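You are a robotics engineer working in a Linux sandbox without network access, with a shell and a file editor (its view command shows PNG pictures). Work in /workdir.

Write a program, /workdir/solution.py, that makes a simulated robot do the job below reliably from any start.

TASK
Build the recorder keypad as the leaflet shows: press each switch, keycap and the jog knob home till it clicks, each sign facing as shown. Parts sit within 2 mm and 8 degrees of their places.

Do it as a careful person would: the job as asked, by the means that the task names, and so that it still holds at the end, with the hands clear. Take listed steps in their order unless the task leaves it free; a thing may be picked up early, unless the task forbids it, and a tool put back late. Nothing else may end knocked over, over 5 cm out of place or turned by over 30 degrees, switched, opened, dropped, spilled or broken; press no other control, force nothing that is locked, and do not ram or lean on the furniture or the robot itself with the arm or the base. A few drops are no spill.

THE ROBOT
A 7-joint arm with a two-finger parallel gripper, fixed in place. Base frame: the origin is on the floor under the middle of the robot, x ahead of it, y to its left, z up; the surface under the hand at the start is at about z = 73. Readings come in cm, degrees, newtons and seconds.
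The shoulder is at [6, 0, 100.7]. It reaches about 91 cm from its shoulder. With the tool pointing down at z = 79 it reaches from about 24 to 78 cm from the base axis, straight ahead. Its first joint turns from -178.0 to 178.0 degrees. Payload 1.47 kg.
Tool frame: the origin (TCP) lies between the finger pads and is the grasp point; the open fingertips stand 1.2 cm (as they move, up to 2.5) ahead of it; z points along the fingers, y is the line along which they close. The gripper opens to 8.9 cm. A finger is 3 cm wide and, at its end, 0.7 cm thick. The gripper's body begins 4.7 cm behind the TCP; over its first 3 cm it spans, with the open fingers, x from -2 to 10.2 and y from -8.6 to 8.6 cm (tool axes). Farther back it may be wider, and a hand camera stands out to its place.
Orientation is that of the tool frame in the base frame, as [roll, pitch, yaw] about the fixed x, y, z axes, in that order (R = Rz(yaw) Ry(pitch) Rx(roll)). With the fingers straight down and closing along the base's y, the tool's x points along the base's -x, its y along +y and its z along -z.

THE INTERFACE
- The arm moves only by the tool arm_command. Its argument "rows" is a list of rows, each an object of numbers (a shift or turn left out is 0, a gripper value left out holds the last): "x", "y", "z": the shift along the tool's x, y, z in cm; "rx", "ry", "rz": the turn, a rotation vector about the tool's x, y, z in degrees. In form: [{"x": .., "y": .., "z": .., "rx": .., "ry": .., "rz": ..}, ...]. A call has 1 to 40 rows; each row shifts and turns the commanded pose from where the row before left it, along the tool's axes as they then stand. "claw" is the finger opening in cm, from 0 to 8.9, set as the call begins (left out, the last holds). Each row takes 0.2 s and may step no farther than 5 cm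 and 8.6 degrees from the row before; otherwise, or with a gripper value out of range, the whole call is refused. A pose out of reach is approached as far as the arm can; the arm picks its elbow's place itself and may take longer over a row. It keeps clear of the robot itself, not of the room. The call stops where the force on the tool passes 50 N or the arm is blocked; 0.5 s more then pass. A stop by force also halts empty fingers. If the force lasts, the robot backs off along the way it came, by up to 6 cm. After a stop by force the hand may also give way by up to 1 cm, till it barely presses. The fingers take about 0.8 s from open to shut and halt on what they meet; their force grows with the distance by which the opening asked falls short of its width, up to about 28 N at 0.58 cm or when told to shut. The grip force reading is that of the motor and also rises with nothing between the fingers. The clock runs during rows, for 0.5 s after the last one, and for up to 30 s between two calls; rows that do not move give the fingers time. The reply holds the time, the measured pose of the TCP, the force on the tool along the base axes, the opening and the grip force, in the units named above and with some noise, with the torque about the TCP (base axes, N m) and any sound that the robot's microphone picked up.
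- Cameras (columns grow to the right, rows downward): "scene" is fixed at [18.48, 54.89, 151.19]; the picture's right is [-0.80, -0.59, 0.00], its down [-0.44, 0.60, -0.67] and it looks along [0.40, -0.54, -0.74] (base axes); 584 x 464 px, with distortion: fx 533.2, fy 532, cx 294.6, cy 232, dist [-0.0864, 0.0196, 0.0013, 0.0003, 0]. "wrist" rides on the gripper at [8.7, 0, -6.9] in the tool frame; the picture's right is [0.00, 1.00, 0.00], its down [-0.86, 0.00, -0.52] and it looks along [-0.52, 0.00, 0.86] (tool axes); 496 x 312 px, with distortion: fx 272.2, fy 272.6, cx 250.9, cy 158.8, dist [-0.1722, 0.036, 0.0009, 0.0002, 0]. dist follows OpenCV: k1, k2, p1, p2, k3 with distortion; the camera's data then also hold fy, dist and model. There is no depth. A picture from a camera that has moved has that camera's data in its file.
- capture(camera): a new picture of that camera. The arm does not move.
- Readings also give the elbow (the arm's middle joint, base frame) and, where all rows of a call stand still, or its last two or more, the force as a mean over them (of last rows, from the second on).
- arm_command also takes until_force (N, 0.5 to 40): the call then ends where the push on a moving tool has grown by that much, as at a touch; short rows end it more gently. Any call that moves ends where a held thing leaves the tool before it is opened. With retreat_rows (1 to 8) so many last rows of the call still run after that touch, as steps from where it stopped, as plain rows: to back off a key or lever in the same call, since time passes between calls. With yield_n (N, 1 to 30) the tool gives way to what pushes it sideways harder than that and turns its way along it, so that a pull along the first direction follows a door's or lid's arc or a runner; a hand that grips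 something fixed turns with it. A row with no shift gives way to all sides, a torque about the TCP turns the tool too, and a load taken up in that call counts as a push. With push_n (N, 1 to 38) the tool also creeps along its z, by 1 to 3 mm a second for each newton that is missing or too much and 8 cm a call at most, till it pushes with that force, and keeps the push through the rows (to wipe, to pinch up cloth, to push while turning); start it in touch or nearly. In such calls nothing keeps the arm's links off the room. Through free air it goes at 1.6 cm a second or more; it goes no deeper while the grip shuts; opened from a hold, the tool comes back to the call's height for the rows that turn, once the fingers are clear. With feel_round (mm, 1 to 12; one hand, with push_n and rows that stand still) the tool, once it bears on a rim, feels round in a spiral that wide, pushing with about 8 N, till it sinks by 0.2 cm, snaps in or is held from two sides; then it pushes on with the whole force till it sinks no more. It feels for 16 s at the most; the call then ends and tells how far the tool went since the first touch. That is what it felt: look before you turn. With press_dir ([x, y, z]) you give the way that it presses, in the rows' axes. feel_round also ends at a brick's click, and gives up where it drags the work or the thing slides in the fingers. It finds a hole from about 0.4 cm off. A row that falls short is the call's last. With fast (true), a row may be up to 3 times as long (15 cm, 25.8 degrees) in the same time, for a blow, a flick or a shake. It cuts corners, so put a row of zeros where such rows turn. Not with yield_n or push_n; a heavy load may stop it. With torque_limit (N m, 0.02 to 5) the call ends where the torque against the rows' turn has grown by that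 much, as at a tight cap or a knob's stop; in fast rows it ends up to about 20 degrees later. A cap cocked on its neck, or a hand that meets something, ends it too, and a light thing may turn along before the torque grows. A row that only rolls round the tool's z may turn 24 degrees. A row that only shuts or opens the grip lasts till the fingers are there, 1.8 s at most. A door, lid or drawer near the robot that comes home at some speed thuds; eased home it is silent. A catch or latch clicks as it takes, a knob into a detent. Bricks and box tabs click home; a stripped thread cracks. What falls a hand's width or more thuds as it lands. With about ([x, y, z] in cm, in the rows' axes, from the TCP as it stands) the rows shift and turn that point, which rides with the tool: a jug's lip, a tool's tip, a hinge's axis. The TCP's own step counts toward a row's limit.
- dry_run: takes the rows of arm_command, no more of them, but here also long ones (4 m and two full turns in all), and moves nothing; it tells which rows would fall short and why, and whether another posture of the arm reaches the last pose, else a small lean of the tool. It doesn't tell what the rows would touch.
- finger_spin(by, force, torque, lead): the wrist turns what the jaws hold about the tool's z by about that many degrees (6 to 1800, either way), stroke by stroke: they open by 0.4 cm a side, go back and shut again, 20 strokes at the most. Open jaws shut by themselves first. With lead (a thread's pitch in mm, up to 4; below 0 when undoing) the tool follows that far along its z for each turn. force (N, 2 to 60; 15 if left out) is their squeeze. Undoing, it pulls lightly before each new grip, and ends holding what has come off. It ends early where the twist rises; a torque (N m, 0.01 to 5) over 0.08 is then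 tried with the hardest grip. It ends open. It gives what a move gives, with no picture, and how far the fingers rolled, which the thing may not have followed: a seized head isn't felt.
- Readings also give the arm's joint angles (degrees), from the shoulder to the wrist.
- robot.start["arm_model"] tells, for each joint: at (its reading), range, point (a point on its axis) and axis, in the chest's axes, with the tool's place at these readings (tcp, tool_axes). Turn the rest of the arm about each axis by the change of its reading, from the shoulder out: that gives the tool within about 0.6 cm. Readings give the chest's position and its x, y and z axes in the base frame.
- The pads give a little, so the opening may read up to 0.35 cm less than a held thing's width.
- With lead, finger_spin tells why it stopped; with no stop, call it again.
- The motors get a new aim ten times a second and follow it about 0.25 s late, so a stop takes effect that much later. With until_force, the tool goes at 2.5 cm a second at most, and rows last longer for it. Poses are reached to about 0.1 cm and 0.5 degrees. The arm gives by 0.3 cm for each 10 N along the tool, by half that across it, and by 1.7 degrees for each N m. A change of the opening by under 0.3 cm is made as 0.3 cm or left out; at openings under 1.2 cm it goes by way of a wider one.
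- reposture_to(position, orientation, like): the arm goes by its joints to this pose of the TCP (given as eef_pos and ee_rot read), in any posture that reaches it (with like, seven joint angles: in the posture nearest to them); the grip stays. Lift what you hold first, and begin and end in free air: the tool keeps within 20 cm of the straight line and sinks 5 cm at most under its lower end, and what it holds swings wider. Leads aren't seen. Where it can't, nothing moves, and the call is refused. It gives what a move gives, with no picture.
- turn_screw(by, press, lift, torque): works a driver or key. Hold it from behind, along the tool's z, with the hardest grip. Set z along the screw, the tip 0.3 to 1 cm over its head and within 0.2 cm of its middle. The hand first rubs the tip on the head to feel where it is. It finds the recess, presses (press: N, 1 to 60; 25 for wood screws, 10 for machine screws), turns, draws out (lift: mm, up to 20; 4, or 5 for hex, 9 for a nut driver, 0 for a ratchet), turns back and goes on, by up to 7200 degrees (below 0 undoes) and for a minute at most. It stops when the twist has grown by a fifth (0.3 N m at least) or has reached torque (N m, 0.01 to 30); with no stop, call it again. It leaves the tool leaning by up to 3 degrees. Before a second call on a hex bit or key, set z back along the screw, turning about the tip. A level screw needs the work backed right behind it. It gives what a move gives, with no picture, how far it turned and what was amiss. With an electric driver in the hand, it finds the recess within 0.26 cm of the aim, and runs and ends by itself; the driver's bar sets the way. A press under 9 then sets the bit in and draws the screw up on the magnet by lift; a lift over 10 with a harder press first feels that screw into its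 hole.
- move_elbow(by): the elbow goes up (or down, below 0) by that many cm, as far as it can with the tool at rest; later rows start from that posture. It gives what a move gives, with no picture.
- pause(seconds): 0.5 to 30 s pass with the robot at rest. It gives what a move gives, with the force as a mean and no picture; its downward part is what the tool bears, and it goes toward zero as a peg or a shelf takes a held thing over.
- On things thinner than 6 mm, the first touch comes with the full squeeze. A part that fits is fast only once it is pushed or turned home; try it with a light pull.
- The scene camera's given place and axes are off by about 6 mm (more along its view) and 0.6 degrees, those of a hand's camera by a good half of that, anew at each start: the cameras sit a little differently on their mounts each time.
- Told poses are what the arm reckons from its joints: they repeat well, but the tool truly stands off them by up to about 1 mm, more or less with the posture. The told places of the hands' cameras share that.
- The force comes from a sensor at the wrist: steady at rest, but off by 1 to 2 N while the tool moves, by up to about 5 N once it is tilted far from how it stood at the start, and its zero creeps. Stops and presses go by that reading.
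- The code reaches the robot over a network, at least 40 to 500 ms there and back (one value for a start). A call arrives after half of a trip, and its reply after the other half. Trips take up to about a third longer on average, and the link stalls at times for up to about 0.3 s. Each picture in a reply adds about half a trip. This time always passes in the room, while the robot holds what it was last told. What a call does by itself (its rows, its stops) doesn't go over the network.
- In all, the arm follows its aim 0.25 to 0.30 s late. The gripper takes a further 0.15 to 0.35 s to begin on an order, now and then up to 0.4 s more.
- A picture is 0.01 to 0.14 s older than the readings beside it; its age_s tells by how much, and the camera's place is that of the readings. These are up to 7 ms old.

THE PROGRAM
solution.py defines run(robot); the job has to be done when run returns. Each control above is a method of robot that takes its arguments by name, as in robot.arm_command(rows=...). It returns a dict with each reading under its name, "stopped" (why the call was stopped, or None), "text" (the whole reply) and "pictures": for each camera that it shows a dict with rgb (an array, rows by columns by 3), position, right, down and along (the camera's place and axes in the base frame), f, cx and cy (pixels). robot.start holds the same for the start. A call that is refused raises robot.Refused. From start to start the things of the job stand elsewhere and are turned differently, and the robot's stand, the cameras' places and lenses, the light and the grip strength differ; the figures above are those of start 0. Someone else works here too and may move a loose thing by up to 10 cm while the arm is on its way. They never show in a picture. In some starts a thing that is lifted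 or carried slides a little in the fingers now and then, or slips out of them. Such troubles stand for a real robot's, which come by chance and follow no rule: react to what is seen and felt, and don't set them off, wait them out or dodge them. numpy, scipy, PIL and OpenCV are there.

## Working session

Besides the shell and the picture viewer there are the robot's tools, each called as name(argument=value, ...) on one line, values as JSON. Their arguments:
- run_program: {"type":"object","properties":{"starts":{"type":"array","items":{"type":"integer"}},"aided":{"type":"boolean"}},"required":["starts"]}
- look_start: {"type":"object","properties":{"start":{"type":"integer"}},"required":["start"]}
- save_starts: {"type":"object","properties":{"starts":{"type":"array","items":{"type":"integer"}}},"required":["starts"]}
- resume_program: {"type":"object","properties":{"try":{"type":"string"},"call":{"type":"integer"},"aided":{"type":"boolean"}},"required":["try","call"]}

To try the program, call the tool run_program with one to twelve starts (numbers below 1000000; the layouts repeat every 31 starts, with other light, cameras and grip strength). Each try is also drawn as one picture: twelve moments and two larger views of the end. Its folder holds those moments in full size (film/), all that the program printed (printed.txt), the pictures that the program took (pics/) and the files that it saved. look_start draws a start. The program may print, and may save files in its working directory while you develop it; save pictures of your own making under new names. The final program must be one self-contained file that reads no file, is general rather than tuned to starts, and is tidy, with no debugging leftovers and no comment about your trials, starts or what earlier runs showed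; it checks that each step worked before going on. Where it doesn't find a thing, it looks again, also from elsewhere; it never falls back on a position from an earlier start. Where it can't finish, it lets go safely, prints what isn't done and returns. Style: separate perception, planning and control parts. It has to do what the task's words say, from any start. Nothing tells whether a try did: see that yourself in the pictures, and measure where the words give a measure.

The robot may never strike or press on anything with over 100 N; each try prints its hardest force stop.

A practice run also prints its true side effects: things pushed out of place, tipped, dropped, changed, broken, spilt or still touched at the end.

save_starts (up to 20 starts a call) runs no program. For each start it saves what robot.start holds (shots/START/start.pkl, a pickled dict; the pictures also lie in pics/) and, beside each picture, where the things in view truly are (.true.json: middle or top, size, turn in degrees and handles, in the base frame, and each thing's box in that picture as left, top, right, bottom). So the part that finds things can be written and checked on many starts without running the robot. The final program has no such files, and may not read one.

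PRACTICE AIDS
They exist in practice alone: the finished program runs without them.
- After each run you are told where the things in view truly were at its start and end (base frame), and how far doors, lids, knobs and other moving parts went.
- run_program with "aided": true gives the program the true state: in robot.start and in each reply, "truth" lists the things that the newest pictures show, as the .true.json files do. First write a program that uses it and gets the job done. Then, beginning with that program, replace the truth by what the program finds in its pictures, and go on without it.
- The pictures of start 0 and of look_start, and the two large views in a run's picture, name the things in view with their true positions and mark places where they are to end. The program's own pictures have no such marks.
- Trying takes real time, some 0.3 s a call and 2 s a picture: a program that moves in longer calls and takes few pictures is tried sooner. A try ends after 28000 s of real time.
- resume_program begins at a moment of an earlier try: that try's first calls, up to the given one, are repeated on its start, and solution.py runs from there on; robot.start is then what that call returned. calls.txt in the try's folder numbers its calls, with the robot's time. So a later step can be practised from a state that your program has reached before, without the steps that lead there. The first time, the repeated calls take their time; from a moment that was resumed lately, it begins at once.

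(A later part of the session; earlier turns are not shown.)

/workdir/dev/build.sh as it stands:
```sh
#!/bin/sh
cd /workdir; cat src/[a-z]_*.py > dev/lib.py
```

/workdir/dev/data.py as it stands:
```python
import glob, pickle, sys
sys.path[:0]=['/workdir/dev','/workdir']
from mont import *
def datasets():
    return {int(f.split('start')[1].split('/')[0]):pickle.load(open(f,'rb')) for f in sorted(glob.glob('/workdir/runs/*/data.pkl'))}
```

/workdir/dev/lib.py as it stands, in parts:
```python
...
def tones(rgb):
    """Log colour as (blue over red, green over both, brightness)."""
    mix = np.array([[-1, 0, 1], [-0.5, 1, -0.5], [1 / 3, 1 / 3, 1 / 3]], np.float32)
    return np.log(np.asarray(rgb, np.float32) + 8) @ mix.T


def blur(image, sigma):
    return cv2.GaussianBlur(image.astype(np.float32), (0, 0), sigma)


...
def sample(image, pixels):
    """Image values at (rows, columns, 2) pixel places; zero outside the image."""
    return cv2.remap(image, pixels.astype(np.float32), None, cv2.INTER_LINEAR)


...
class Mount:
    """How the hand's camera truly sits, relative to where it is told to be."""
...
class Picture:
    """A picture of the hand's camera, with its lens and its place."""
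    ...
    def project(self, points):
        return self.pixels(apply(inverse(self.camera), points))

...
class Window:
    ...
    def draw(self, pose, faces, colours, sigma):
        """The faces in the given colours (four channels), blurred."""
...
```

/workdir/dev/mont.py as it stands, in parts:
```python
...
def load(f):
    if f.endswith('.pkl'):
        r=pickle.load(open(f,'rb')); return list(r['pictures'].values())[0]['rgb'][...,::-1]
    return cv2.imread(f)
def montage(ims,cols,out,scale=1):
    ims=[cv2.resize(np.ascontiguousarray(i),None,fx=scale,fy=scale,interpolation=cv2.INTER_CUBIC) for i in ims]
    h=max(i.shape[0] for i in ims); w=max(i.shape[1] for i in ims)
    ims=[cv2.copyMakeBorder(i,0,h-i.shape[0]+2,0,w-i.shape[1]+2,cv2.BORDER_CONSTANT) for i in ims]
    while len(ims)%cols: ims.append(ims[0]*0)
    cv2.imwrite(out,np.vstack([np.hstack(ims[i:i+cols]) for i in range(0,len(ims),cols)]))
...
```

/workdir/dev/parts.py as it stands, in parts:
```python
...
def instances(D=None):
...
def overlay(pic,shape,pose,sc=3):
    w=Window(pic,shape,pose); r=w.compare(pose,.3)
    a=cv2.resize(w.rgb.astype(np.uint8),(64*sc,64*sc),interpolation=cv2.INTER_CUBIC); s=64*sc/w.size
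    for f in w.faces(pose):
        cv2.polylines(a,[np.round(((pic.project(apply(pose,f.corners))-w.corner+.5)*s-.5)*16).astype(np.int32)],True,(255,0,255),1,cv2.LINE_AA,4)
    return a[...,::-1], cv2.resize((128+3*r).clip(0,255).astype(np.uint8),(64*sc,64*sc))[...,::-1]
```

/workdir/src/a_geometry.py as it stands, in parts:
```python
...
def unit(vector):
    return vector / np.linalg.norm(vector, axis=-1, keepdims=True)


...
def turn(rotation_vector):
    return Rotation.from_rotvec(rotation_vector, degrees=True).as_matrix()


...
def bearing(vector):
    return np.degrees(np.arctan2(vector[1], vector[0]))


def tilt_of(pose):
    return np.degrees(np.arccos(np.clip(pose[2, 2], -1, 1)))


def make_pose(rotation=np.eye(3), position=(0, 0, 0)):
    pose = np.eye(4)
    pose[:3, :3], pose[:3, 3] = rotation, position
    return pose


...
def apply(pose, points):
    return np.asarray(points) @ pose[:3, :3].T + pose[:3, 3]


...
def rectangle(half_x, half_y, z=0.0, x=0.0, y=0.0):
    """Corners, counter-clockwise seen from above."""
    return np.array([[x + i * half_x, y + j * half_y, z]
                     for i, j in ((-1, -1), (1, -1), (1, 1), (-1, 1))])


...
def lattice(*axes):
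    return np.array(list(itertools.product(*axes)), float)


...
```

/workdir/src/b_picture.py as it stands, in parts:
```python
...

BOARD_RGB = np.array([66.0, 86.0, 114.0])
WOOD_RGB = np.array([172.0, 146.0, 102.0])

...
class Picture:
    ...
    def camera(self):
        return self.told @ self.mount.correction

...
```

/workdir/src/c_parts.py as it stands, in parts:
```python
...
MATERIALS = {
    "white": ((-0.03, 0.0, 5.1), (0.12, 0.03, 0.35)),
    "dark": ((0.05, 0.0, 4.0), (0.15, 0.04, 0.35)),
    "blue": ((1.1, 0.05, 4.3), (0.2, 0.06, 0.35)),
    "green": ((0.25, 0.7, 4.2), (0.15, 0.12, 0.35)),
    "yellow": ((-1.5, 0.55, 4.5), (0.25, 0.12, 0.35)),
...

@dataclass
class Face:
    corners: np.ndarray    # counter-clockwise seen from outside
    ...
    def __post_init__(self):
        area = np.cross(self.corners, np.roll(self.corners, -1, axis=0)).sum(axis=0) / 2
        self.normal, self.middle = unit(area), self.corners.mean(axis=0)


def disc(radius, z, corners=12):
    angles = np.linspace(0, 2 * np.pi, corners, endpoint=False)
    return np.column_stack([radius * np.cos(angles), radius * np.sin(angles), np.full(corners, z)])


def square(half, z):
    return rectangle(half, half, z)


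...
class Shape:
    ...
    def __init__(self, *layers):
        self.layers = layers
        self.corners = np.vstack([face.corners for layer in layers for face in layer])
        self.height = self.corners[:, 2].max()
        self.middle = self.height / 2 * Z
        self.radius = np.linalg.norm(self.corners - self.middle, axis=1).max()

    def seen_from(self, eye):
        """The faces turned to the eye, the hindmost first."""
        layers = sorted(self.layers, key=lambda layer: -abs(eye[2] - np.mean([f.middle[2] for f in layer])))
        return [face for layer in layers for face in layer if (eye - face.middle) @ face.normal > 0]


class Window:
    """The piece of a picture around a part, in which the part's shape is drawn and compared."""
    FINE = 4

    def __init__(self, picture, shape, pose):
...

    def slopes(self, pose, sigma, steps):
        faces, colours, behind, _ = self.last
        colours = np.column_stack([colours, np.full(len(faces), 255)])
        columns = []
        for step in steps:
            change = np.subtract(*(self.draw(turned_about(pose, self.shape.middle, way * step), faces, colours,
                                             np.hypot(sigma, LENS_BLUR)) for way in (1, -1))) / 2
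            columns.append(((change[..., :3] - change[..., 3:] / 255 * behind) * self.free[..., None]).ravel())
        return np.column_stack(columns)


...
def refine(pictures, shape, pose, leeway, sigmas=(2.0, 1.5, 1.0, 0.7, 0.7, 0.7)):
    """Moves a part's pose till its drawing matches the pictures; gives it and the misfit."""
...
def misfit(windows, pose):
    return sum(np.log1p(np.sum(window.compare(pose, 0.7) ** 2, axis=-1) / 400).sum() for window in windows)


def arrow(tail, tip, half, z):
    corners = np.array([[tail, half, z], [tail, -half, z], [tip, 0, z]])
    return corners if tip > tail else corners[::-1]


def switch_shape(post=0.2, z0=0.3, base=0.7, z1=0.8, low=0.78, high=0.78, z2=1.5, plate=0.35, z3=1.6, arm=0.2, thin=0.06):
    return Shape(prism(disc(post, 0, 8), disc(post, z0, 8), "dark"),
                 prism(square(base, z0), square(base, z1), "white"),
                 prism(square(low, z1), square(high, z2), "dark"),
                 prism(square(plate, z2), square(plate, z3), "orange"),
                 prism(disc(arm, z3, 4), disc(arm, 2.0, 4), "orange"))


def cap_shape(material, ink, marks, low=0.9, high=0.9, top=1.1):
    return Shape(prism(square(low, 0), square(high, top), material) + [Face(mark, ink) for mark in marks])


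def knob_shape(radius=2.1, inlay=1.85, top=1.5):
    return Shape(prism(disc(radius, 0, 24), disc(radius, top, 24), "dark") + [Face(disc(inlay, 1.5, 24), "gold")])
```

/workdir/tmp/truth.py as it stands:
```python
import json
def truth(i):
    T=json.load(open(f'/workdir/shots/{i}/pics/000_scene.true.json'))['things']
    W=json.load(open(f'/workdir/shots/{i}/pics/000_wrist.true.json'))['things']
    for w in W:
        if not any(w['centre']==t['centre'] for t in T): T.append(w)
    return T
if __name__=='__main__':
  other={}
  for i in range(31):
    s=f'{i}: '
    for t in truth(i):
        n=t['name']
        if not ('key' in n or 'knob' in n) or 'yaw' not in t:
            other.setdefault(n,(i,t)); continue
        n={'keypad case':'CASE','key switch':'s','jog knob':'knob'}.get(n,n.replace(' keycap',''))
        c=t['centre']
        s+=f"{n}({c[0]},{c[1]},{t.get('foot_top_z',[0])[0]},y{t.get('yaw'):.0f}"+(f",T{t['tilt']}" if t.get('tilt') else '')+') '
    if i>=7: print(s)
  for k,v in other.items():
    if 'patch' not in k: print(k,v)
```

View /workdir/tmp/m.png

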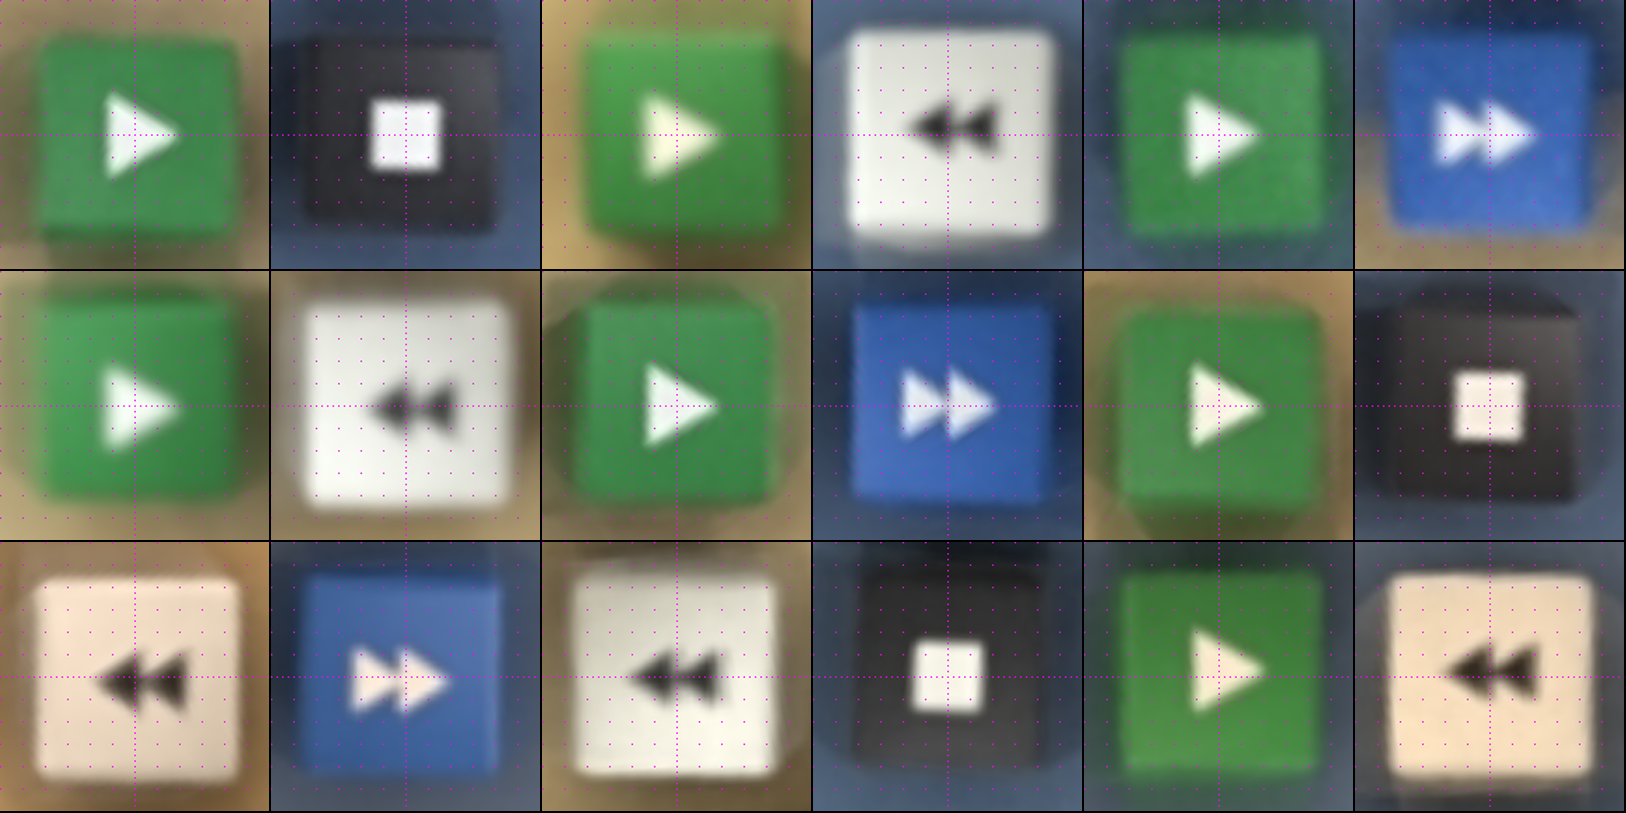

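```bash
cd /workdir; ls shots; cat > tmp/v8.py <<'E'
import sys; sys.path[:0]=['/workdir/dev','/workdir/tmp']
from parts import *
from truth import truth
ims=[]
for i in range(31):
    s=pickle.load(open(f'shots/{i}/start.pkl','rb')); p=s['pictures']['scene']
    P=Picture(p,make_pose(position=[0,0,-500]),5,Mount())
    h=[t for t in truth(i) if 'holder' in t['name']][0]['centre']
    f=lambda x:np.median(sample(tones(blur(P.rgb,1)),P.project(lattice([h[0]-8.5+x],h[1]+np.arange(-10,28,.3),[73.4]))[None])[0],axis=0)
    print(i,f(-9),f(-15.5),f(-9)-f(-15.5))
    ims.append(p['rgb'][...,::-1])
montage(ims,7,'tmp/m.png',.42)
E
python3 tmp/v8.py
```

```text
0
1
10
11
12
13
14
15
16
17
18
19
2
20
21
22
23
24
25
26
27
28
29
3
30
4
5
6
7
8
9Traceback (most recent call last):
  File "/workdir/tmp/v8.py", line 8, in <module>
    h=[t for t in truth(i) if 'holder' in t['name']][0]['centre']
      ~~~~~~~~~~~~~~~~~~~~~~~~~~~~~~~~~~~~~~~~~~~~~~^^^
IndexError: list index out of range
```

View /workdir/tmp/m.png

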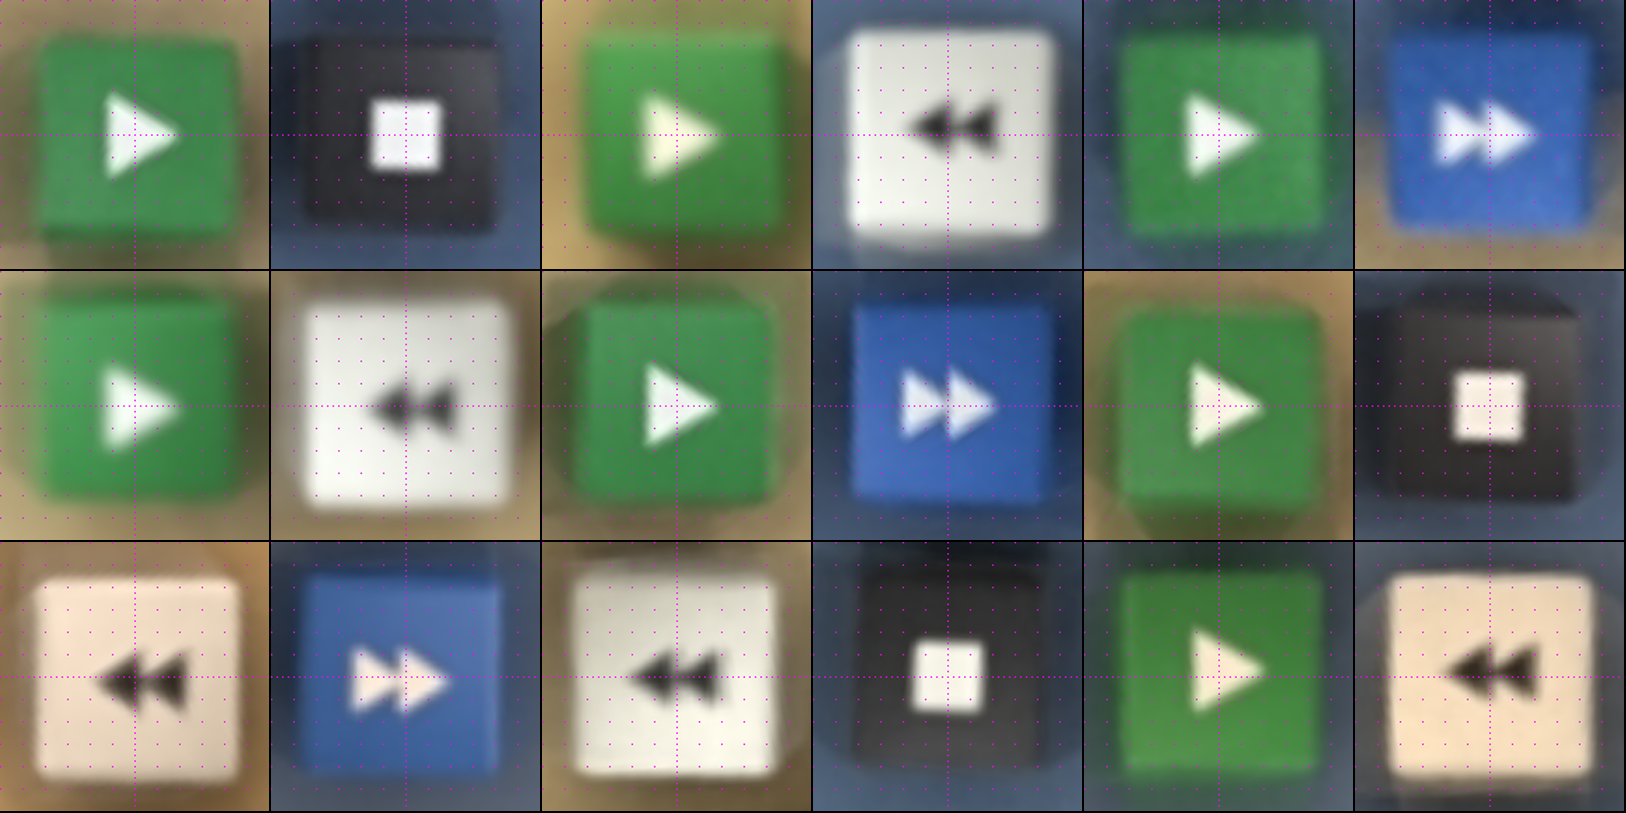

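```bash
cd /workdir; sed -i "s/h=\[t for t in truth(i) if 'holder' in t\['name'\]\]\[0\]\['centre'\]/h=([t['centre'] for t in truth(i) if 'holder' in t['name']]+[np.add(t['centre'],[9.5,0,0]) for t in truth(i) if 'case' in t['name']]+[[68.5,0,0]])[0]/" tmp/v8.py; python3 tmp/v8.py
```

```text
0 [ 0.33 -0.01  4.44] [-0.51  0.09  4.76] [ 0.84 -0.1  -0.32]
1 [0.34 0.01 4.51] [-0.5   0.11  4.83] [ 0.84 -0.1  -0.32]
2 [0.38 0.   4.68] [-0.46  0.11  4.96] [ 0.84 -0.1  -0.28]
3 [ 0.41 -0.02  4.64] [-0.44  0.09  4.96] [ 0.85 -0.11 -0.32]
4 [ 0.43 -0.04  4.56] [-0.38  0.05  4.92] [ 0.81 -0.09 -0.36]
5 [ 0.26 -0.01  4.67] [-0.47  0.1   5.02] [ 0.73 -0.1  -0.35]
6 [ 0.32 -0.02  4.55] [-0.52  0.09  4.91] [ 0.84 -0.1  -0.36]
7 [-0.09 -0.    5.06] [-0.06 -0.01  5.31] [-0.03  0.   -0.25]
8 [ 0.38 -0.01  4.54] [-0.49  0.09  4.85] [ 0.86 -0.1  -0.31]
9 [ 0.35 -0.    4.66] [-0.47  0.1   5.02] [ 0.83 -0.1  -0.35]
10 [ 0.33 -0.04  4.41] [-0.53  0.06  4.76] [ 0.85 -0.1  -0.34]
11 [ 0.47 -0.01  4.63] [-0.36  0.09  4.98] [ 0.82 -0.1  -0.35]
12 [ 0.45 -0.    4.46] [-0.38  0.09  4.88] [ 0.83 -0.09 -0.42]
13 [ 0.32 -0.02  4.57] [-0.53  0.08  4.89] [ 0.85 -0.1  -0.32]
14 [ 0.25 -0.02  4.58] [-0.57  0.09  4.96] [ 0.82 -0.1  -0.37]
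15 [-0.03 -0.    5.09] [-0.05  0.    5.26] [ 0.02 -0.   -0.17]
16 [ 0.38 -0.    4.73] [-0.43  0.1   5.05] [ 0.81 -0.1  -0.32]
17 [ 0.46 -0.02  4.65] [-0.4   0.08  4.96] [ 0.86 -0.1  -0.31]
18 [ 0.27 -0.02  4.54] [-0.59  0.09  4.89] [ 0.86 -0.11 -0.35]
19 [0.31 0.01 4.51] [-0.54  0.11  4.83] [ 0.85 -0.1  -0.32]
20 [ 0.28 -0.01  4.65] [-0.55  0.09  4.99] [ 0.83 -0.1  -0.34]
21 [ 0.43 -0.03  4.68] [-0.43  0.08  5.01] [ 0.86 -0.11 -0.34]
22 [-0.44  0.07  4.75] [-0.44  0.08  4.78] [ 0.01 -0.   -0.03]
23 [ 0.32 -0.02  4.62] [-0.53  0.09  4.94] [ 0.85 -0.11 -0.32]
24 [ 0.4  -0.02  4.59] [-0.46  0.08  4.87] [ 0.85 -0.1  -0.28]
25 [ 0.44 -0.01  4.57] [-0.39  0.08  4.89] [ 0.82 -0.1  -0.33]
26 [0.46 0.01 4.68] [-0.38  0.11  5.01] [ 0.84 -0.1  -0.32]
27 [ 0.41 -0.    4.62] [-0.43  0.1   4.91] [ 0.85 -0.1  -0.29]
28 [ 0.3  -0.03  4.56] [-0.56  0.07  4.89] [ 0.85 -0.1  -0.33]
29 [ 0.41 -0.02  4.64] [-0.44  0.08  4.94] [ 0.86 -0.1  -0.31]
30 [ 0.25 -0.01  4.55] [-0.58  0.1   4.91] [ 0.83 -0.1  -0.35]
```

View /workdir/tmp/m.png

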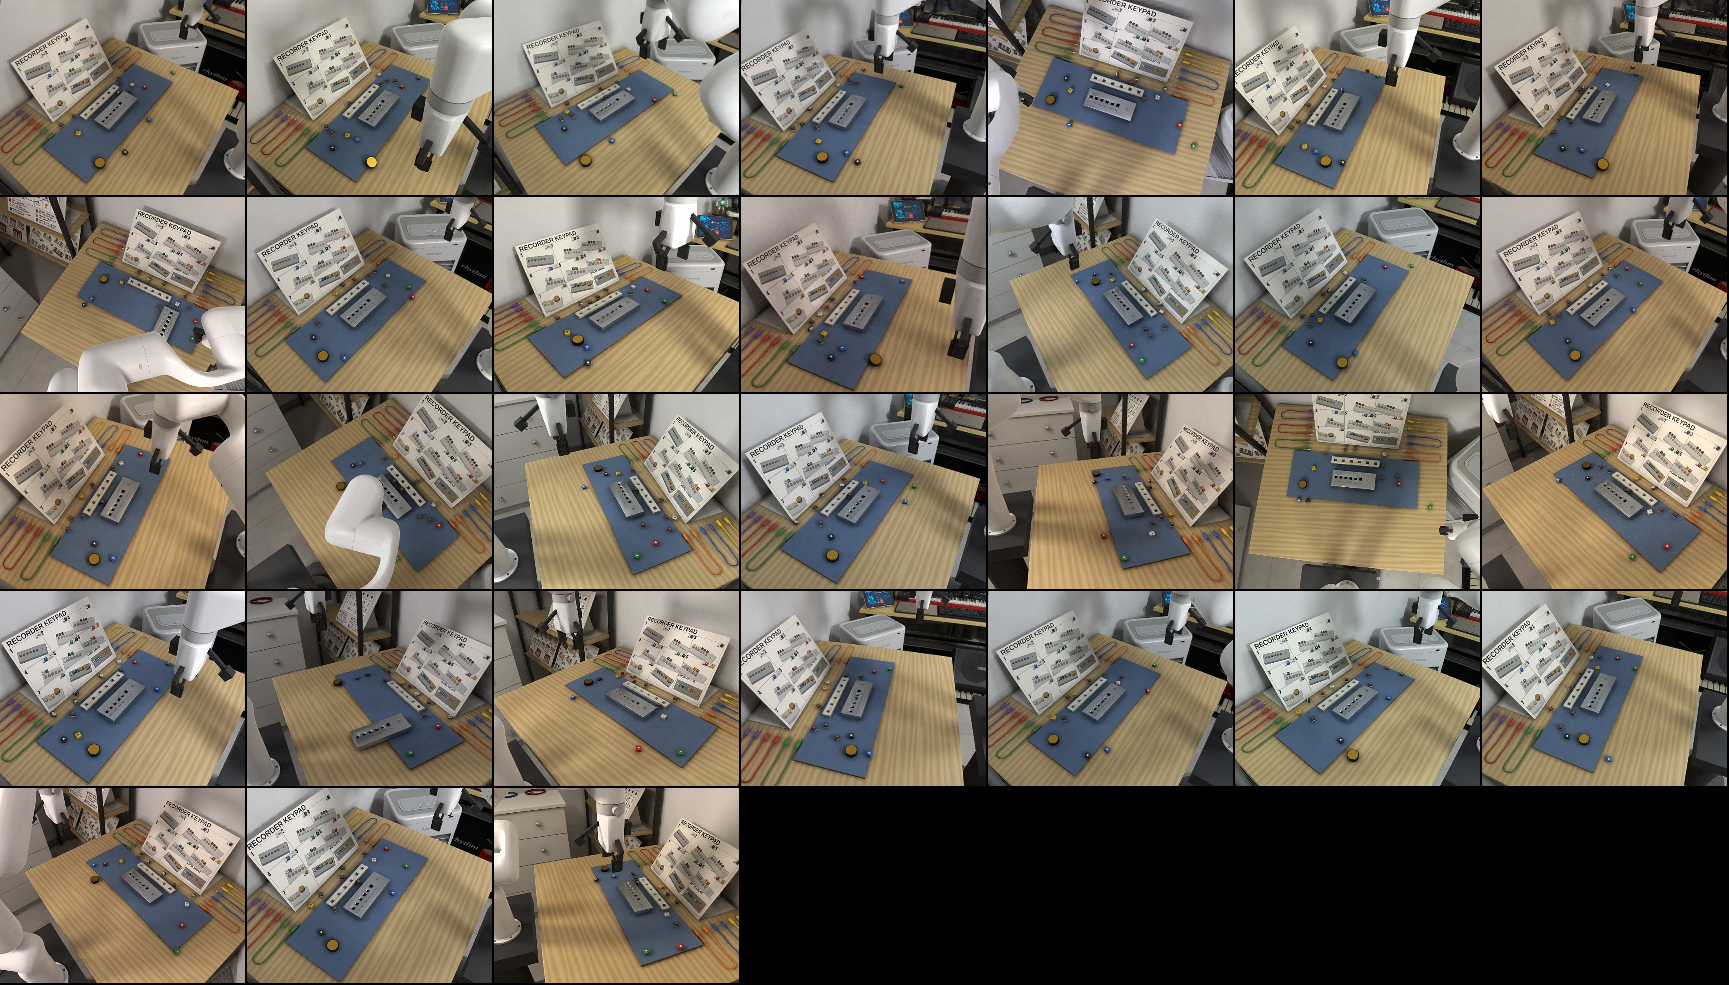

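```bash
cd /workdir; cat > tmp/v9.py <<'E'
import sys; sys.path[:0]=['/workdir/dev','/workdir/tmp']
from parts import *
D=datasets(); ims=[]
for k in (17,19,53,61):
    ps=[p for p in D[k]['pics'] if p['tag']=='survey']
    ims+=[p['pic']['rgb'][...,::-1] for p in [D[k]['pics'][1]]+ps[2:7:2]]
montage(ims,4,'tmp/m.png',.85)
E
python3 tmp/v9.py
```

```text
(no output)
```

View /workdir/tmp/m.png

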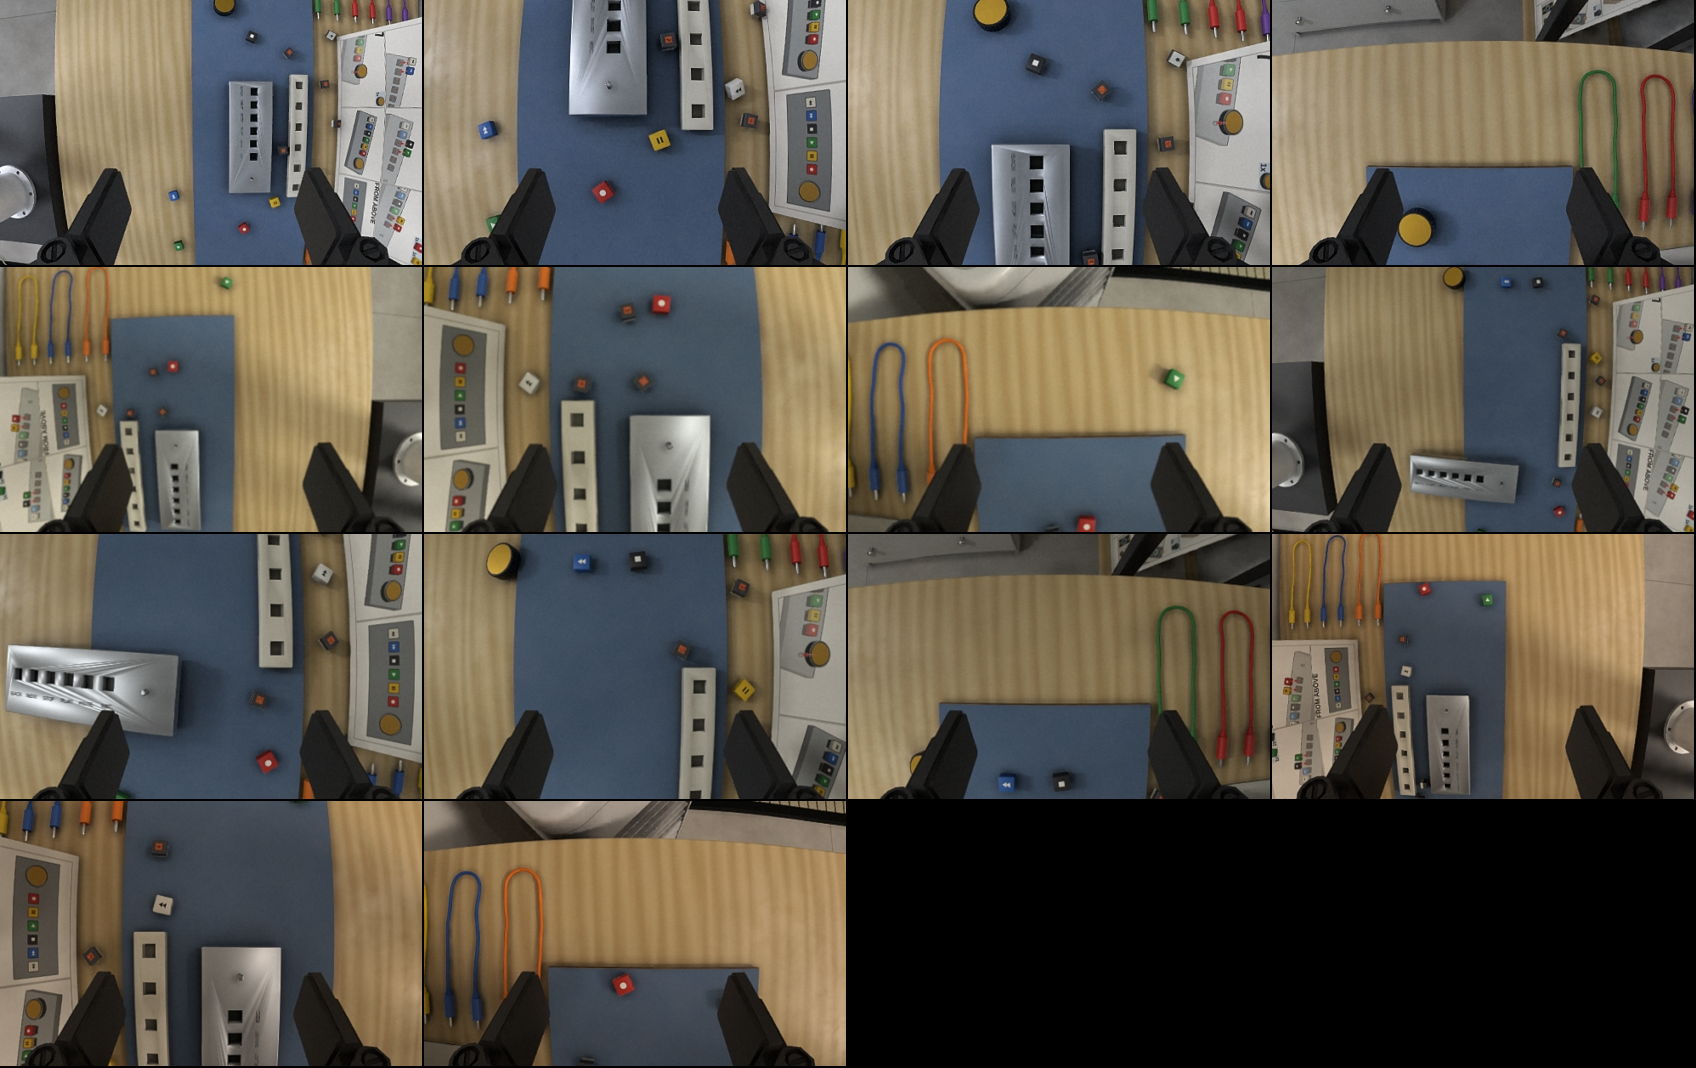

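```bash
cd /workdir; python3 - <<'E'
s=open('src/b_picture.py').read()
s=s.replace("[66.0, 86.0, 114.0]","[70.0, 87.0, 111.0]").replace("[172.0, 146.0, 102.0]","[168.0, 146.0, 108.0]")
open('src/b_picture.py','w').write(s)
s=open('src/c_parts.py').read()
s=s.replace('''        self.normal, self.middle = unit(area), self.corners.mean(axis=0)
''','''        self.area, self.normal, self.middle = np.linalg.norm(area), unit(area), self.corners.mean(axis=0)

    def holds(self, points):
        inward = np.cross(self.normal, np.roll(self.corners, -1, axis=0) - self.corners)
        within = np.all(np.sum((points[:, None] - self.corners) * inward, axis=-1) >= 0, axis=1)
        return within & (np.abs((points - self.middle) @ self.normal) < 1e-6)

    def spots(self, spacing):
        """Points spread evenly over the face."""
        along = unit(self.corners[1] - self.corners[0])
        axes = np.array([along, np.cross(self.normal, along)])
        flat = (self.corners - self.middle) @ axes.T
        steps = [np.linspace(low, high, 2 * int((high - low) / spacing + 1.5) + 1)[1::2]
                 for low, high in zip(flat.min(axis=0), flat.max(axis=0))]
        points = self.middle + lattice(*steps) @ axes
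        return points[self.holds(points)]
''')
s=s.replace('''        self.radius = np.linalg.norm(self.corners - self.middle, axis=1).max()
''','''        self.radius = np.linalg.norm(self.corners - self.middle, axis=1).max()
        faces = [face for layer in layers for face in layer]
        self.materials = sorted({face.material for face in faces})
        rows = []
        for face in faces:
            spots = face.spots(self.radius / 5)
            covered = np.any([other.holds(spots) & (other.area < face.area or other.normal @ face.normal < 0)
                              for other in faces], axis=0)
            rows += [(spot - self.middle, face.normal * face.area / len(spots), self.materials.index(face.material))
                     for spot in spots[~covered]]
        self.spots, self.spot_areas, self.spot_materials = map(np.array, zip(*rows))
''')
s=s.replace('''    def slopes(self''','''    def evidence(self):
        """For each of the part's materials, how much likelier it is at each pixel than the surroundings."""
        tone = sample(self.picture.tones, self.grid)
        around = disc(0.55 * self.size, 0, 48)[:, :2] + self.corner + self.size / 2
        around = sample(self.picture.tones, around[None])[sample(self.picture.free, around[None]) > 0.99]
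        around = np.vstack([around, tones(BOARD_RGB), tones(WOOD_RGB)])
        ground = np.mean([density(tone, one - 0.15 * Z, (0.09, 0.03, 0.3)) for one in around], axis=0)
        return np.array([np.log((density(tone, *MATERIALS[name]) + 0.3) / (ground + 0.3)).clip(-3, 3) * self.free
                         for name in self.shape.materials])

    def scorer(self, centre):
        """A function that sums the evidence under many poses (turns and middles) at once."""
        evidence = np.pad(self.evidence(), ((0, 0), (1, 1), (1, 1)))
        origin = self.picture.project(centre)
        flatten = (self.picture.project(centre + 0.1 * np.eye(3)) - origin).T / 0.1
        toward = unit(self.picture.camera[:3, 3] - centre)
        shape = self.shape

        def score(turns, middles):
            pixels = flatten @ turns @ shape.spots.T + ((middles - centre) @ flatten.T + origin - self.corner)[..., None]
            columns, rows = np.moveaxis((pixels + 1.5).clip(0, self.size + 1).astype(int), 1, 0)
            areas = np.maximum(toward @ turns @ shape.spot_areas.T, 0)
            return np.sum(areas * evidence[shape.spot_materials, rows, columns], axis=1)
        return score

    def slopes(self''')
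s=s.replace('''@dataclass
class Face:''','''def density(tone, mean, scatter):
    return np.exp(-0.5 * np.sum(((tone - np.float32(mean)) / np.float32(scatter)) ** 2, axis=-1)) / (15.75 * np.prod(scatter))


@dataclass
class Face:''')
s=s.replace('''def arrow(''','''def search(pictures, shape, centre, count, effort=1.0):
    """The likeliest few poses of a part whose middle is near `centre`, each with its score."""
    scorers = [Window(picture, shape, make_pose(position=centre - shape.middle)).scorer(centre)
               for picture in pictures]
    chance = np.random.default_rng(0)
    upright = turn(np.outer(np.arange(0, 360, 7), Z))
    turns = np.vstack([upright, Rotation.random(int(1200 * effort), chance).as_matrix()])
    middles = np.tile(centre, (len(turns), 1))
    scores = sum(score(turns, middles) for score in scorers)
    kept = np.r_[np.argsort(-scores)[:int(36 * effort)], np.argsort(-scores[:len(upright)])[:3]]
    turns, middles = turns[kept], middles[kept]
    for stride in np.geomspace(0.2, 0.04, 9):
        jolts = chance.normal(0, stride, (len(kept), 24, 6))
        jolts[:, 0] = 0
        turns = np.repeat(turns, 24, axis=0) @ turn(np.degrees(jolts[..., 3:]).reshape(-1, 3))
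        middles = (middles[:, None] + jolts[..., :3]).reshape(-1, 3)
        scores = sum(score(turns, middles) for score in scorers)
        best = scores.reshape(-1, 24).argmax(axis=1) + 24 * np.arange(len(kept))
        turns, middles, scores = turns[best], middles[best], scores[best]
    found = []
    for index in np.argsort(-scores):
        if len(found) < count and all(turns[index][:, 2] @ pose[:3, 2] < 0.93 for pose, _ in found):
            found.append((make_pose(turns[index], middles[index] - turns[index] @ shape.middle),
                          scores[index] / len(pictures)))
    return found


def arrow(''')
s=s.replace("z2=1.5, plate=0.35, z3=1.6","z2=1.6, plate=0.35, z3=1.68")
s+='''SHAPES = {
    "switch": switch_shape(),
    "white": cap_shape("white", "dark", [arrow(0.43, -0.06, 0.3, 1.1), arrow(0.01, -0.48, 0.3, 1.1)]),
    "blue": cap_shape("blue", "white", [arrow(-0.43, 0.06, 0.3, 1.1), arrow(-0.01, 0.48, 0.3, 1.1)]),
    "black": cap_shape("dark", "white", [square(0.3, 1.1)]),
    "green": cap_shape("green", "white", [arrow(-0.24, 0.44, 0.39, 1.1)]),
    "yellow": cap_shape("yellow", "dark", [rectangle(0.1, 0.33, 1.1, x) for x in (-0.2, 0.2)]),
    "red": cap_shape("red", "white", [disc(0.35, 1.1)]),
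    "knob": knob_shape(),
}


'''
open('src/c_parts.py','w').write(s)
E
sh dev/build.sh
cat > tmp/v10.py <<'E'
import sys; sys.path[:0]=['/workdir/dev']
from parts import *
I=instances(); ims=[]; rng=np.random.default_rng(1); out=[]
for it in I:
    sh=SHAPES[it['kind']]; t0=time.time(); c=np.array(it['t']['centre'])
    F=search(it['pics'],sh,c+rng.normal(0,.15,3),3); t1=time.time()-t0
    s=''; R=[]
    for p,sc in F:
        if it['kind'] in('white','blue','green','yellow'):
            W=[Window(P,sh,p) for P in it['pics']]
            p=refine(it['pics'],sh,p,(1,1,1,.3,.3,.3),(2,1.5,1))[0]
            p=min((p@make_pose(turn(a*Z)) for a in (0,90,180,270)),key=lambda q:misfit(W,q))
        q,m=refine(it['pics'],sh,p,(1,1,1,.3,.3,.3)); R.append((m,q))
        s+=f' | {sc:.1f} T{tilt_of(p):.0f}>{tilt_of(q):.0f} y{bearing(q[:3,0]):.0f} {m:.0f}'
    q=min(R,key=lambda r:r[0])[1]; out.append(q)
    print(it['start'],it['kind'],'T',it['t']['tilt'],'y',it['t']['yaw'],(apply(q,sh.middle)-c)*10,s,f'{t1:.2f}')
pickle.dump(out,open('tmp/poses.pkl','wb'))
E
python3 tmp/v10.py
```

```text
17 green T 0 y 17.0 [-0.32 -0.21  0.35]  | 4.8 T2>3 y17 1189 | 4.3 T175>176 y-71 2328 | 3.8 T110>111 y48 2704 0.12
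17 switch T 0 y 99.0 [-0.41  0.68  0.27]  | 3.4 T166>163 y7 4259 | 1.9 T10>4 y-172 3265 0.17
17 black T 0 y 158.0 [-0.05  0.09  0.27]  | 9.2 T7>8 y70 1280 | 8.8 T167>169 y-19 3785 | 8.2 T123>119 y-5 4006 0.10
19 green T 0 y 62.0 [-0.16 -0.17  0.53]  | 5.2 T3>3 y61 2222 | 4.8 T19>14 y156 2533 | 4.7 T14>9 y63 2267 0.11
19 switch T 0 y 12.0 [-0.52 -0.87  0.78]  | 6.2 T6>4 y12 404 0.20
19 switch T 0 y 167.0 [-0.36 -0.62  0.72]  | 5.5 T6>4 y76 1134 0.19
19 black T 90 y 100.0 [-0.3  -0.63 -1.51]  | 6.6 T93>92 y100 1387 | 6.6 T93>95 y-82 2015 | 5.6 T112>121 y-1 3146 0.12
19 blue T 28 y 113.0 [-0.8  -0.03 -0.45]  | 4.6 T28>30 y114 2259 | 4.3 T42>33 y113 2318 | 4.2 T151>150 y114 3840 0.14
37 white T 0 y -26.0 [0.41 0.22 0.14]  | 11.3 T176>177 y64 4188 | 11.1 T2>3 y-26 3506 | 10.9 T157>171 y-26 4346 0.15
37 switch T 0 y -90.0 [ 1.1  -0.22 -0.02]  | 1.8 T4>5 y89 5257 | 1.6 T20>7 y1 5506 | 1.4 T25>12 y-177 5439 0.31
37 switch T 90 y 94.0 [0.98 1.17 0.43]  | 4.0 T97>87 y-2 1747 | 3.6 T169>164 y6 6214 | 2.0 T66>73 y-85 2307 0.30
37 switch T 0 y -110.0 [0.69 0.65 0.92]  | 1.1 T8>4 y-111 1685 | 0.9 T157>161 y-22 2733 | 0.1 T97>96 y86 3354 0.28
37 yellow T 23 y -37.0 [ 0.41  0.73 -1.45]  | 5.5 T148>142 y-50 4070 | 5.4 T141>140 y-37 3913 | 5.4 T163>169 y-35 3881 0.15
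37 knob T 15 y -67.0 [0.94 0.27 0.46]  | 15.1 T21>17 y-99 8030 0.32
42 green T 0 y -148.0 [0.72 0.53 1.1 ]  | 7.5 T3>5 y-148 1638 | 7.3 T6>5 y-148 1648 | 7.3 T14>7 y-148 1682 0.13
42 switch T 0 y 66.0 [0.86 0.77 0.83]  | 5.9 T5>4 y67 1034 0.28
42 white T 41 y 112.0 [ 0.56  1.33 -0.78]  | 10.4 T123>128 y24 3549 | 10.1 T144>144 y112 7483 | 10.0 T52>52 y112 3402 0.14
42 switch T 150 y -7.0 [0.54 1.05 1.01]  | 2.9 T149>149 y173 3735 | -2.5 T5>8 y68 7016 0.25
42 switch T 150 y -89.0 [ 0.79  1.24 -0.12]  | 1.8 T155>151 y1 2366 | -4.8 T26>25 y93 6967 0.27
42 blue T 0 y -95.0 [0.05 1.08 1.09]  | 5.8 T8>3 y-94 2143 | 5.4 T11>11 y-97 2194 | 5.4 T14>4 y-94 2151 0.13
43 green T 0 y 13.0 [-0.32  0.49  0.1 ]  | 5.7 T12>10 y15 1676 | 5.4 T2>8 y14 1673 | 5.2 T166>170 y104 2876 0.13
43 white T 0 y -10.0 [-0.82 -0.15 -0.9 ]  | 11.3 T173>176 y171 2633 | 11.2 T174>176 y171 2624 | 11.1 T155>176 y81 2644 0.13
43 switch T 90 y 92.0 [-0.67  0.4  -0.99]  | 3.8 T168>163 y-96 3149 | 3.3 T94>90 y-88 528 | -0.6 T18>27 y-9 2376 0.30
43 switch T 0 y 8.0 [-0.29 -0.7  -0.41]  | 3.9 T10>4 y-171 402 | 2.9 T159>162 y10 906 | 2.9 T110>105 y121 1372 0.28
43 blue T 90 y -106.0 [-0.28 -0.22 -1.68]  | 3.5 T99>97 y-105 1603 | 3.5 T80>82 y-16 1806 | 3.1 T90>86 y-49 1797 0.14
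46 green T 0 y 115.0 [-0.27 -1.04  0.54]  | 5.7 T9>4 y116 1602 | 5.5 T12>5 y114 1580 | 5.5 T16>7 y115 1631 0.14
46 white T 31 y 108.0 [ 0.49  0.36 -1.5 ]  | 10.6 T140>139 y-72 4326 | 10.4 T42>41 y107 3960 | 10.3 T140>140 y106 4833 0.13
46 switch T 0 y 173.0 [ 3.48  0.16 -0.35]  | 4.5 T168>160 y87 4775 | 3.9 T145>151 y89 4663 | 2.3 T23>25 y-2 4551 0.23
46 switch T 0 y 30.0 [-0.71  0.44 -0.39]  | 4.7 T176>177 y30 4745 | 4.0 T152>155 y-54 5380 | 3.9 T150>156 y32 5167 0.25
46 switch T 0 y -125.0 [-0.88  0.4   0.54]  | 6.7 T4>2 y-126 724 0.24
46 blue T 0 y -24.0 [-0.28  0.18  0.76]  | 7.0 T8>7 y-23 1683 | 6.8 T12>7 y-22 1683 | 6.5 T167>172 y68 3197 0.12
48 green T 0 y 17.0 [ 0.26 -0.47  0.81]  | 5.4 T2>3 y18 1247 | 5.2 T12>5 y18 1277 | 5.0 T166>173 y-163 2527 0.12
48 white T 32 y 29.0 [1.18 1.26 0.01]  | 11.8 T134>130 y-150 4956 | 11.6 T143>142 y-143 4927 | 11.5 T130>142 y16 5176 0.12
48 switch T 0 y 99.0 [0.55 0.04 1.13]  | 3.3 T170>172 y7 4417 | 2.2 T6>5 y-82 3550 0.28
48 switch T 30 y 1.0 [0.92 0.11 0.7 ]  | 5.6 T24>27 y-92 3294 0.28
48 black T 0 y 158.0 [ 0.65 -0.4   1.13]  | 10.3 T5>9 y-112 1766 | 10.0 T156>151 y-29 4188 | 9.9 T172>173 y-22 4171 0.12
48 switch T 150 y -24.0 [-0.09  0.07  0.6 ]  | 2.2 T156>153 y-114 1992 | -2.5 T6>13 y157 4745 0.24
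52 white T 0 y 54.0 [-0.44 -1.04 -1.11]  | 11.2 T170>173 y-36 4313 | 10.8 T175>174 y-36 4445 | 10.8 T8>8 y53 3647 0.12
52 blue T 0 y 175.0 [ 0.08 -0.15 -0.29]  | 7.4 T13>4 y177 2235 | 7.3 T9>7 y176 2102 | 7.2 T164>170 y172 3994 0.12
52 switch T 150 y -73.0 [-0.    0.37  0.04]  | 2.5 T154>149 y106 2139 | -1.6 T9>14 y111 6755 0.23
52 switch T 90 y 180.0 [ 0.23  0.52 -1.3 ]  | 1.7 T99>92 y90 3995 | 0.6 T154>161 y-20 8003 | -1.0 T42>38 y126 7265 0.24
52 switch T 90 y -103.0 [ 0.9   0.61 -0.76]  | 5.3 T93>87 y-1 1579 | 4.1 T168>169 y-98 5614 | 1.8 T43>48 y85 4231 0.24
52 switch T 150 y 65.0 [0.01 0.29 0.17]  | 6.0 T157>153 y-116 2366 | 1.9 T70>70 y160 4658 | 0.8 T44>44 y134 7760 0.25
53 switch T 150 y 149.0 [-0.15 -1.19 -0.63]  | 1.0 T155>153 y-32 1705 | -3.4 T87>93 y93 5114 | -5.9 T32>39 y162 5794 0.24
53 switch T 0 y 162.0 [-0.49 -1.1   0.77]  | 6.2 T3>3 y71 706 0.24
53 switch T 0 y 126.0 [-1.05 -1.78  0.09]  | 2.7 T23>6 y125 962 | 2.5 T158>168 y-144 1633 | 2.3 T112>110 y-59 2137 0.25
53 white T 0 y -118.0 [ 0.01 -1.41 -0.62]  | 10.7 T177>178 y62 3191 | 10.2 T173>178 y152 3215 | 10.2 T169>179 y62 3215 0.11
53 black T 0 y -82.0 [ 0.88 -1.43  0.61]  | 9.6 T11>9 y-172 1352 | 9.3 T165>168 y5 4382 | 9.2 T14>8 y-81 1344 0.10
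53 knob T 13 y 86.0 [ 0.48 -1.16 -0.92]  | 15.5 T21>16 y-40 11147 0.21
61 green T 0 y -81.0 [0.18 1.02 0.6 ]  | 8.1 T3>4 y-81 1475 | 7.7 T174>174 y-81 2952 | 7.7 T161>168 y-80 3085 0.10
61 switch T 0 y 175.0 [0.29 0.04 0.32]  | 6.7 T3>3 y-96 394 0.18
61 white T 0 y 165.0 [ 0.45  0.73 -0.09]  | 11.5 T174>178 y165 2796 | 11.5 T178>179 y165 2786 | 11.2 T2>2 y166 1979 0.11
61 switch T 90 y 91.0 [-1.68 -0.12 -0.02]  | -1.1 T80>82 y46 2811 | -1.1 T153>158 y175 5969 | -1.3 T106>102 y88 5003 0.21
61 switch T 0 y -94.0 [ 0.5  -0.1  -0.04]  | 5.8 T9>5 y-95 1529 0.19
61 black T 30 y -125.0 [-0.18  0.79  0.17]  | 9.6 T37>35 y56 2168 | 8.9 T145>142 y57 5246 | 8.9 T140>125 y-154 5999 0.11
```

```bash
cd /workdir; cat > tmp/v11.py <<'E'
import sys; sys.path[:0]=['/workdir/dev']
from parts import *
I=instances(); Q=pickle.load(open('tmp/poses.pkl','rb')); M={}; ims=[]
for it,q in zip(I,Q):
    if abs(tilt_of(q)-it['t']['tilt'])>12: continue
    sh=SHAPES[it['kind']]
    for P in it['pics']:
        w=Window(P,sh,q); F=w.faces(q); tn=sample(P.tones,w.grid)
        for i,f in enumerate(F):
            c=np.zeros((len(F),4)); c[i]=255
            m=(w.draw(q,F,c,.8)[...,0]>215)&(w.free>.99)
            if m.sum()>3: M.setdefault((f.material,it['kind']),[]).append(np.r_[tn[m].mean(0),tn[m].std(0)])
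    if it['kind']=='switch' and it['t']['tilt']>0:
        for P in it['pics'][:2]: ims+=overlay(P,sh,q)
for k in sorted(M):
    v=np.array(M[k]); print(k,len(v),v[:,:3].mean(0),v[:,:3].std(0),v[:,3:].mean(0),np.percentile(v[:,2],[3,97]))
montage(ims[:40],8,'tmp/m.png')
E
python3 tmp/v11.py
```

```text
('blue', 'blue') 38 [ 0.74 -0.03  4.36] [0.21 0.01 0.3 ] [0.17 0.02 0.11] [3.89 4.8 ]
('dark', 'black') 35 [ 0.07 -0.01  3.93] [0.15 0.02 0.26] [0.07 0.02 0.16] [3.48 4.33]
('dark', 'knob') 57 [-0.13  0.03  3.83] [0.39 0.05 0.4 ] [0.1  0.03 0.13] [3.15 4.42]
('dark', 'switch') 165 [-0.02  0.01  4.33] [0.2  0.03 0.29] [0.06 0.01 0.1 ] [3.7 4.8]
('dark', 'white') 24 [-0.05  0.02  4.56] [0.03 0.01 0.18] [0.02 0.01 0.36] [4.32 4.84]
('gold', 'knob') 6 [-1.    0.31  5.07] [0.41 0.12 0.4 ] [0.11 0.04 0.13] [4.6  5.74]
('green', 'green') 53 [0.   0.46 4.33] [0.16 0.09 0.22] [0.07 0.1  0.09] [3.94 4.6 ]
('orange', 'switch') 100 [-0.91 -0.11  4.58] [0.19 0.03 0.37] [0.09 0.01 0.07] [3.52 5.15]
('white', 'black') 13 [0.   0.01 5.45] [0.02 0.   0.11] [0.01 0.   0.05] [5.32 5.68]
('white', 'blue') 24 [ 0.09 -0.01  5.44] [0.03 0.01 0.06] [0.05 0.01 0.05] [5.33 5.54]
('white', 'green') 21 [-0.01  0.05  5.41] [0.02 0.01 0.06] [0.01 0.03 0.06] [5.32 5.49]
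('white', 'switch') 69 [-0.11  0.03  5.12] [0.13 0.02 0.38] [0.02 0.01 0.08] [4.39 5.61]
('white', 'white') 38 [-0.03  0.01  5.05] [0.1  0.01 0.34] [0.04 0.01 0.12] [4.47 5.52]
```

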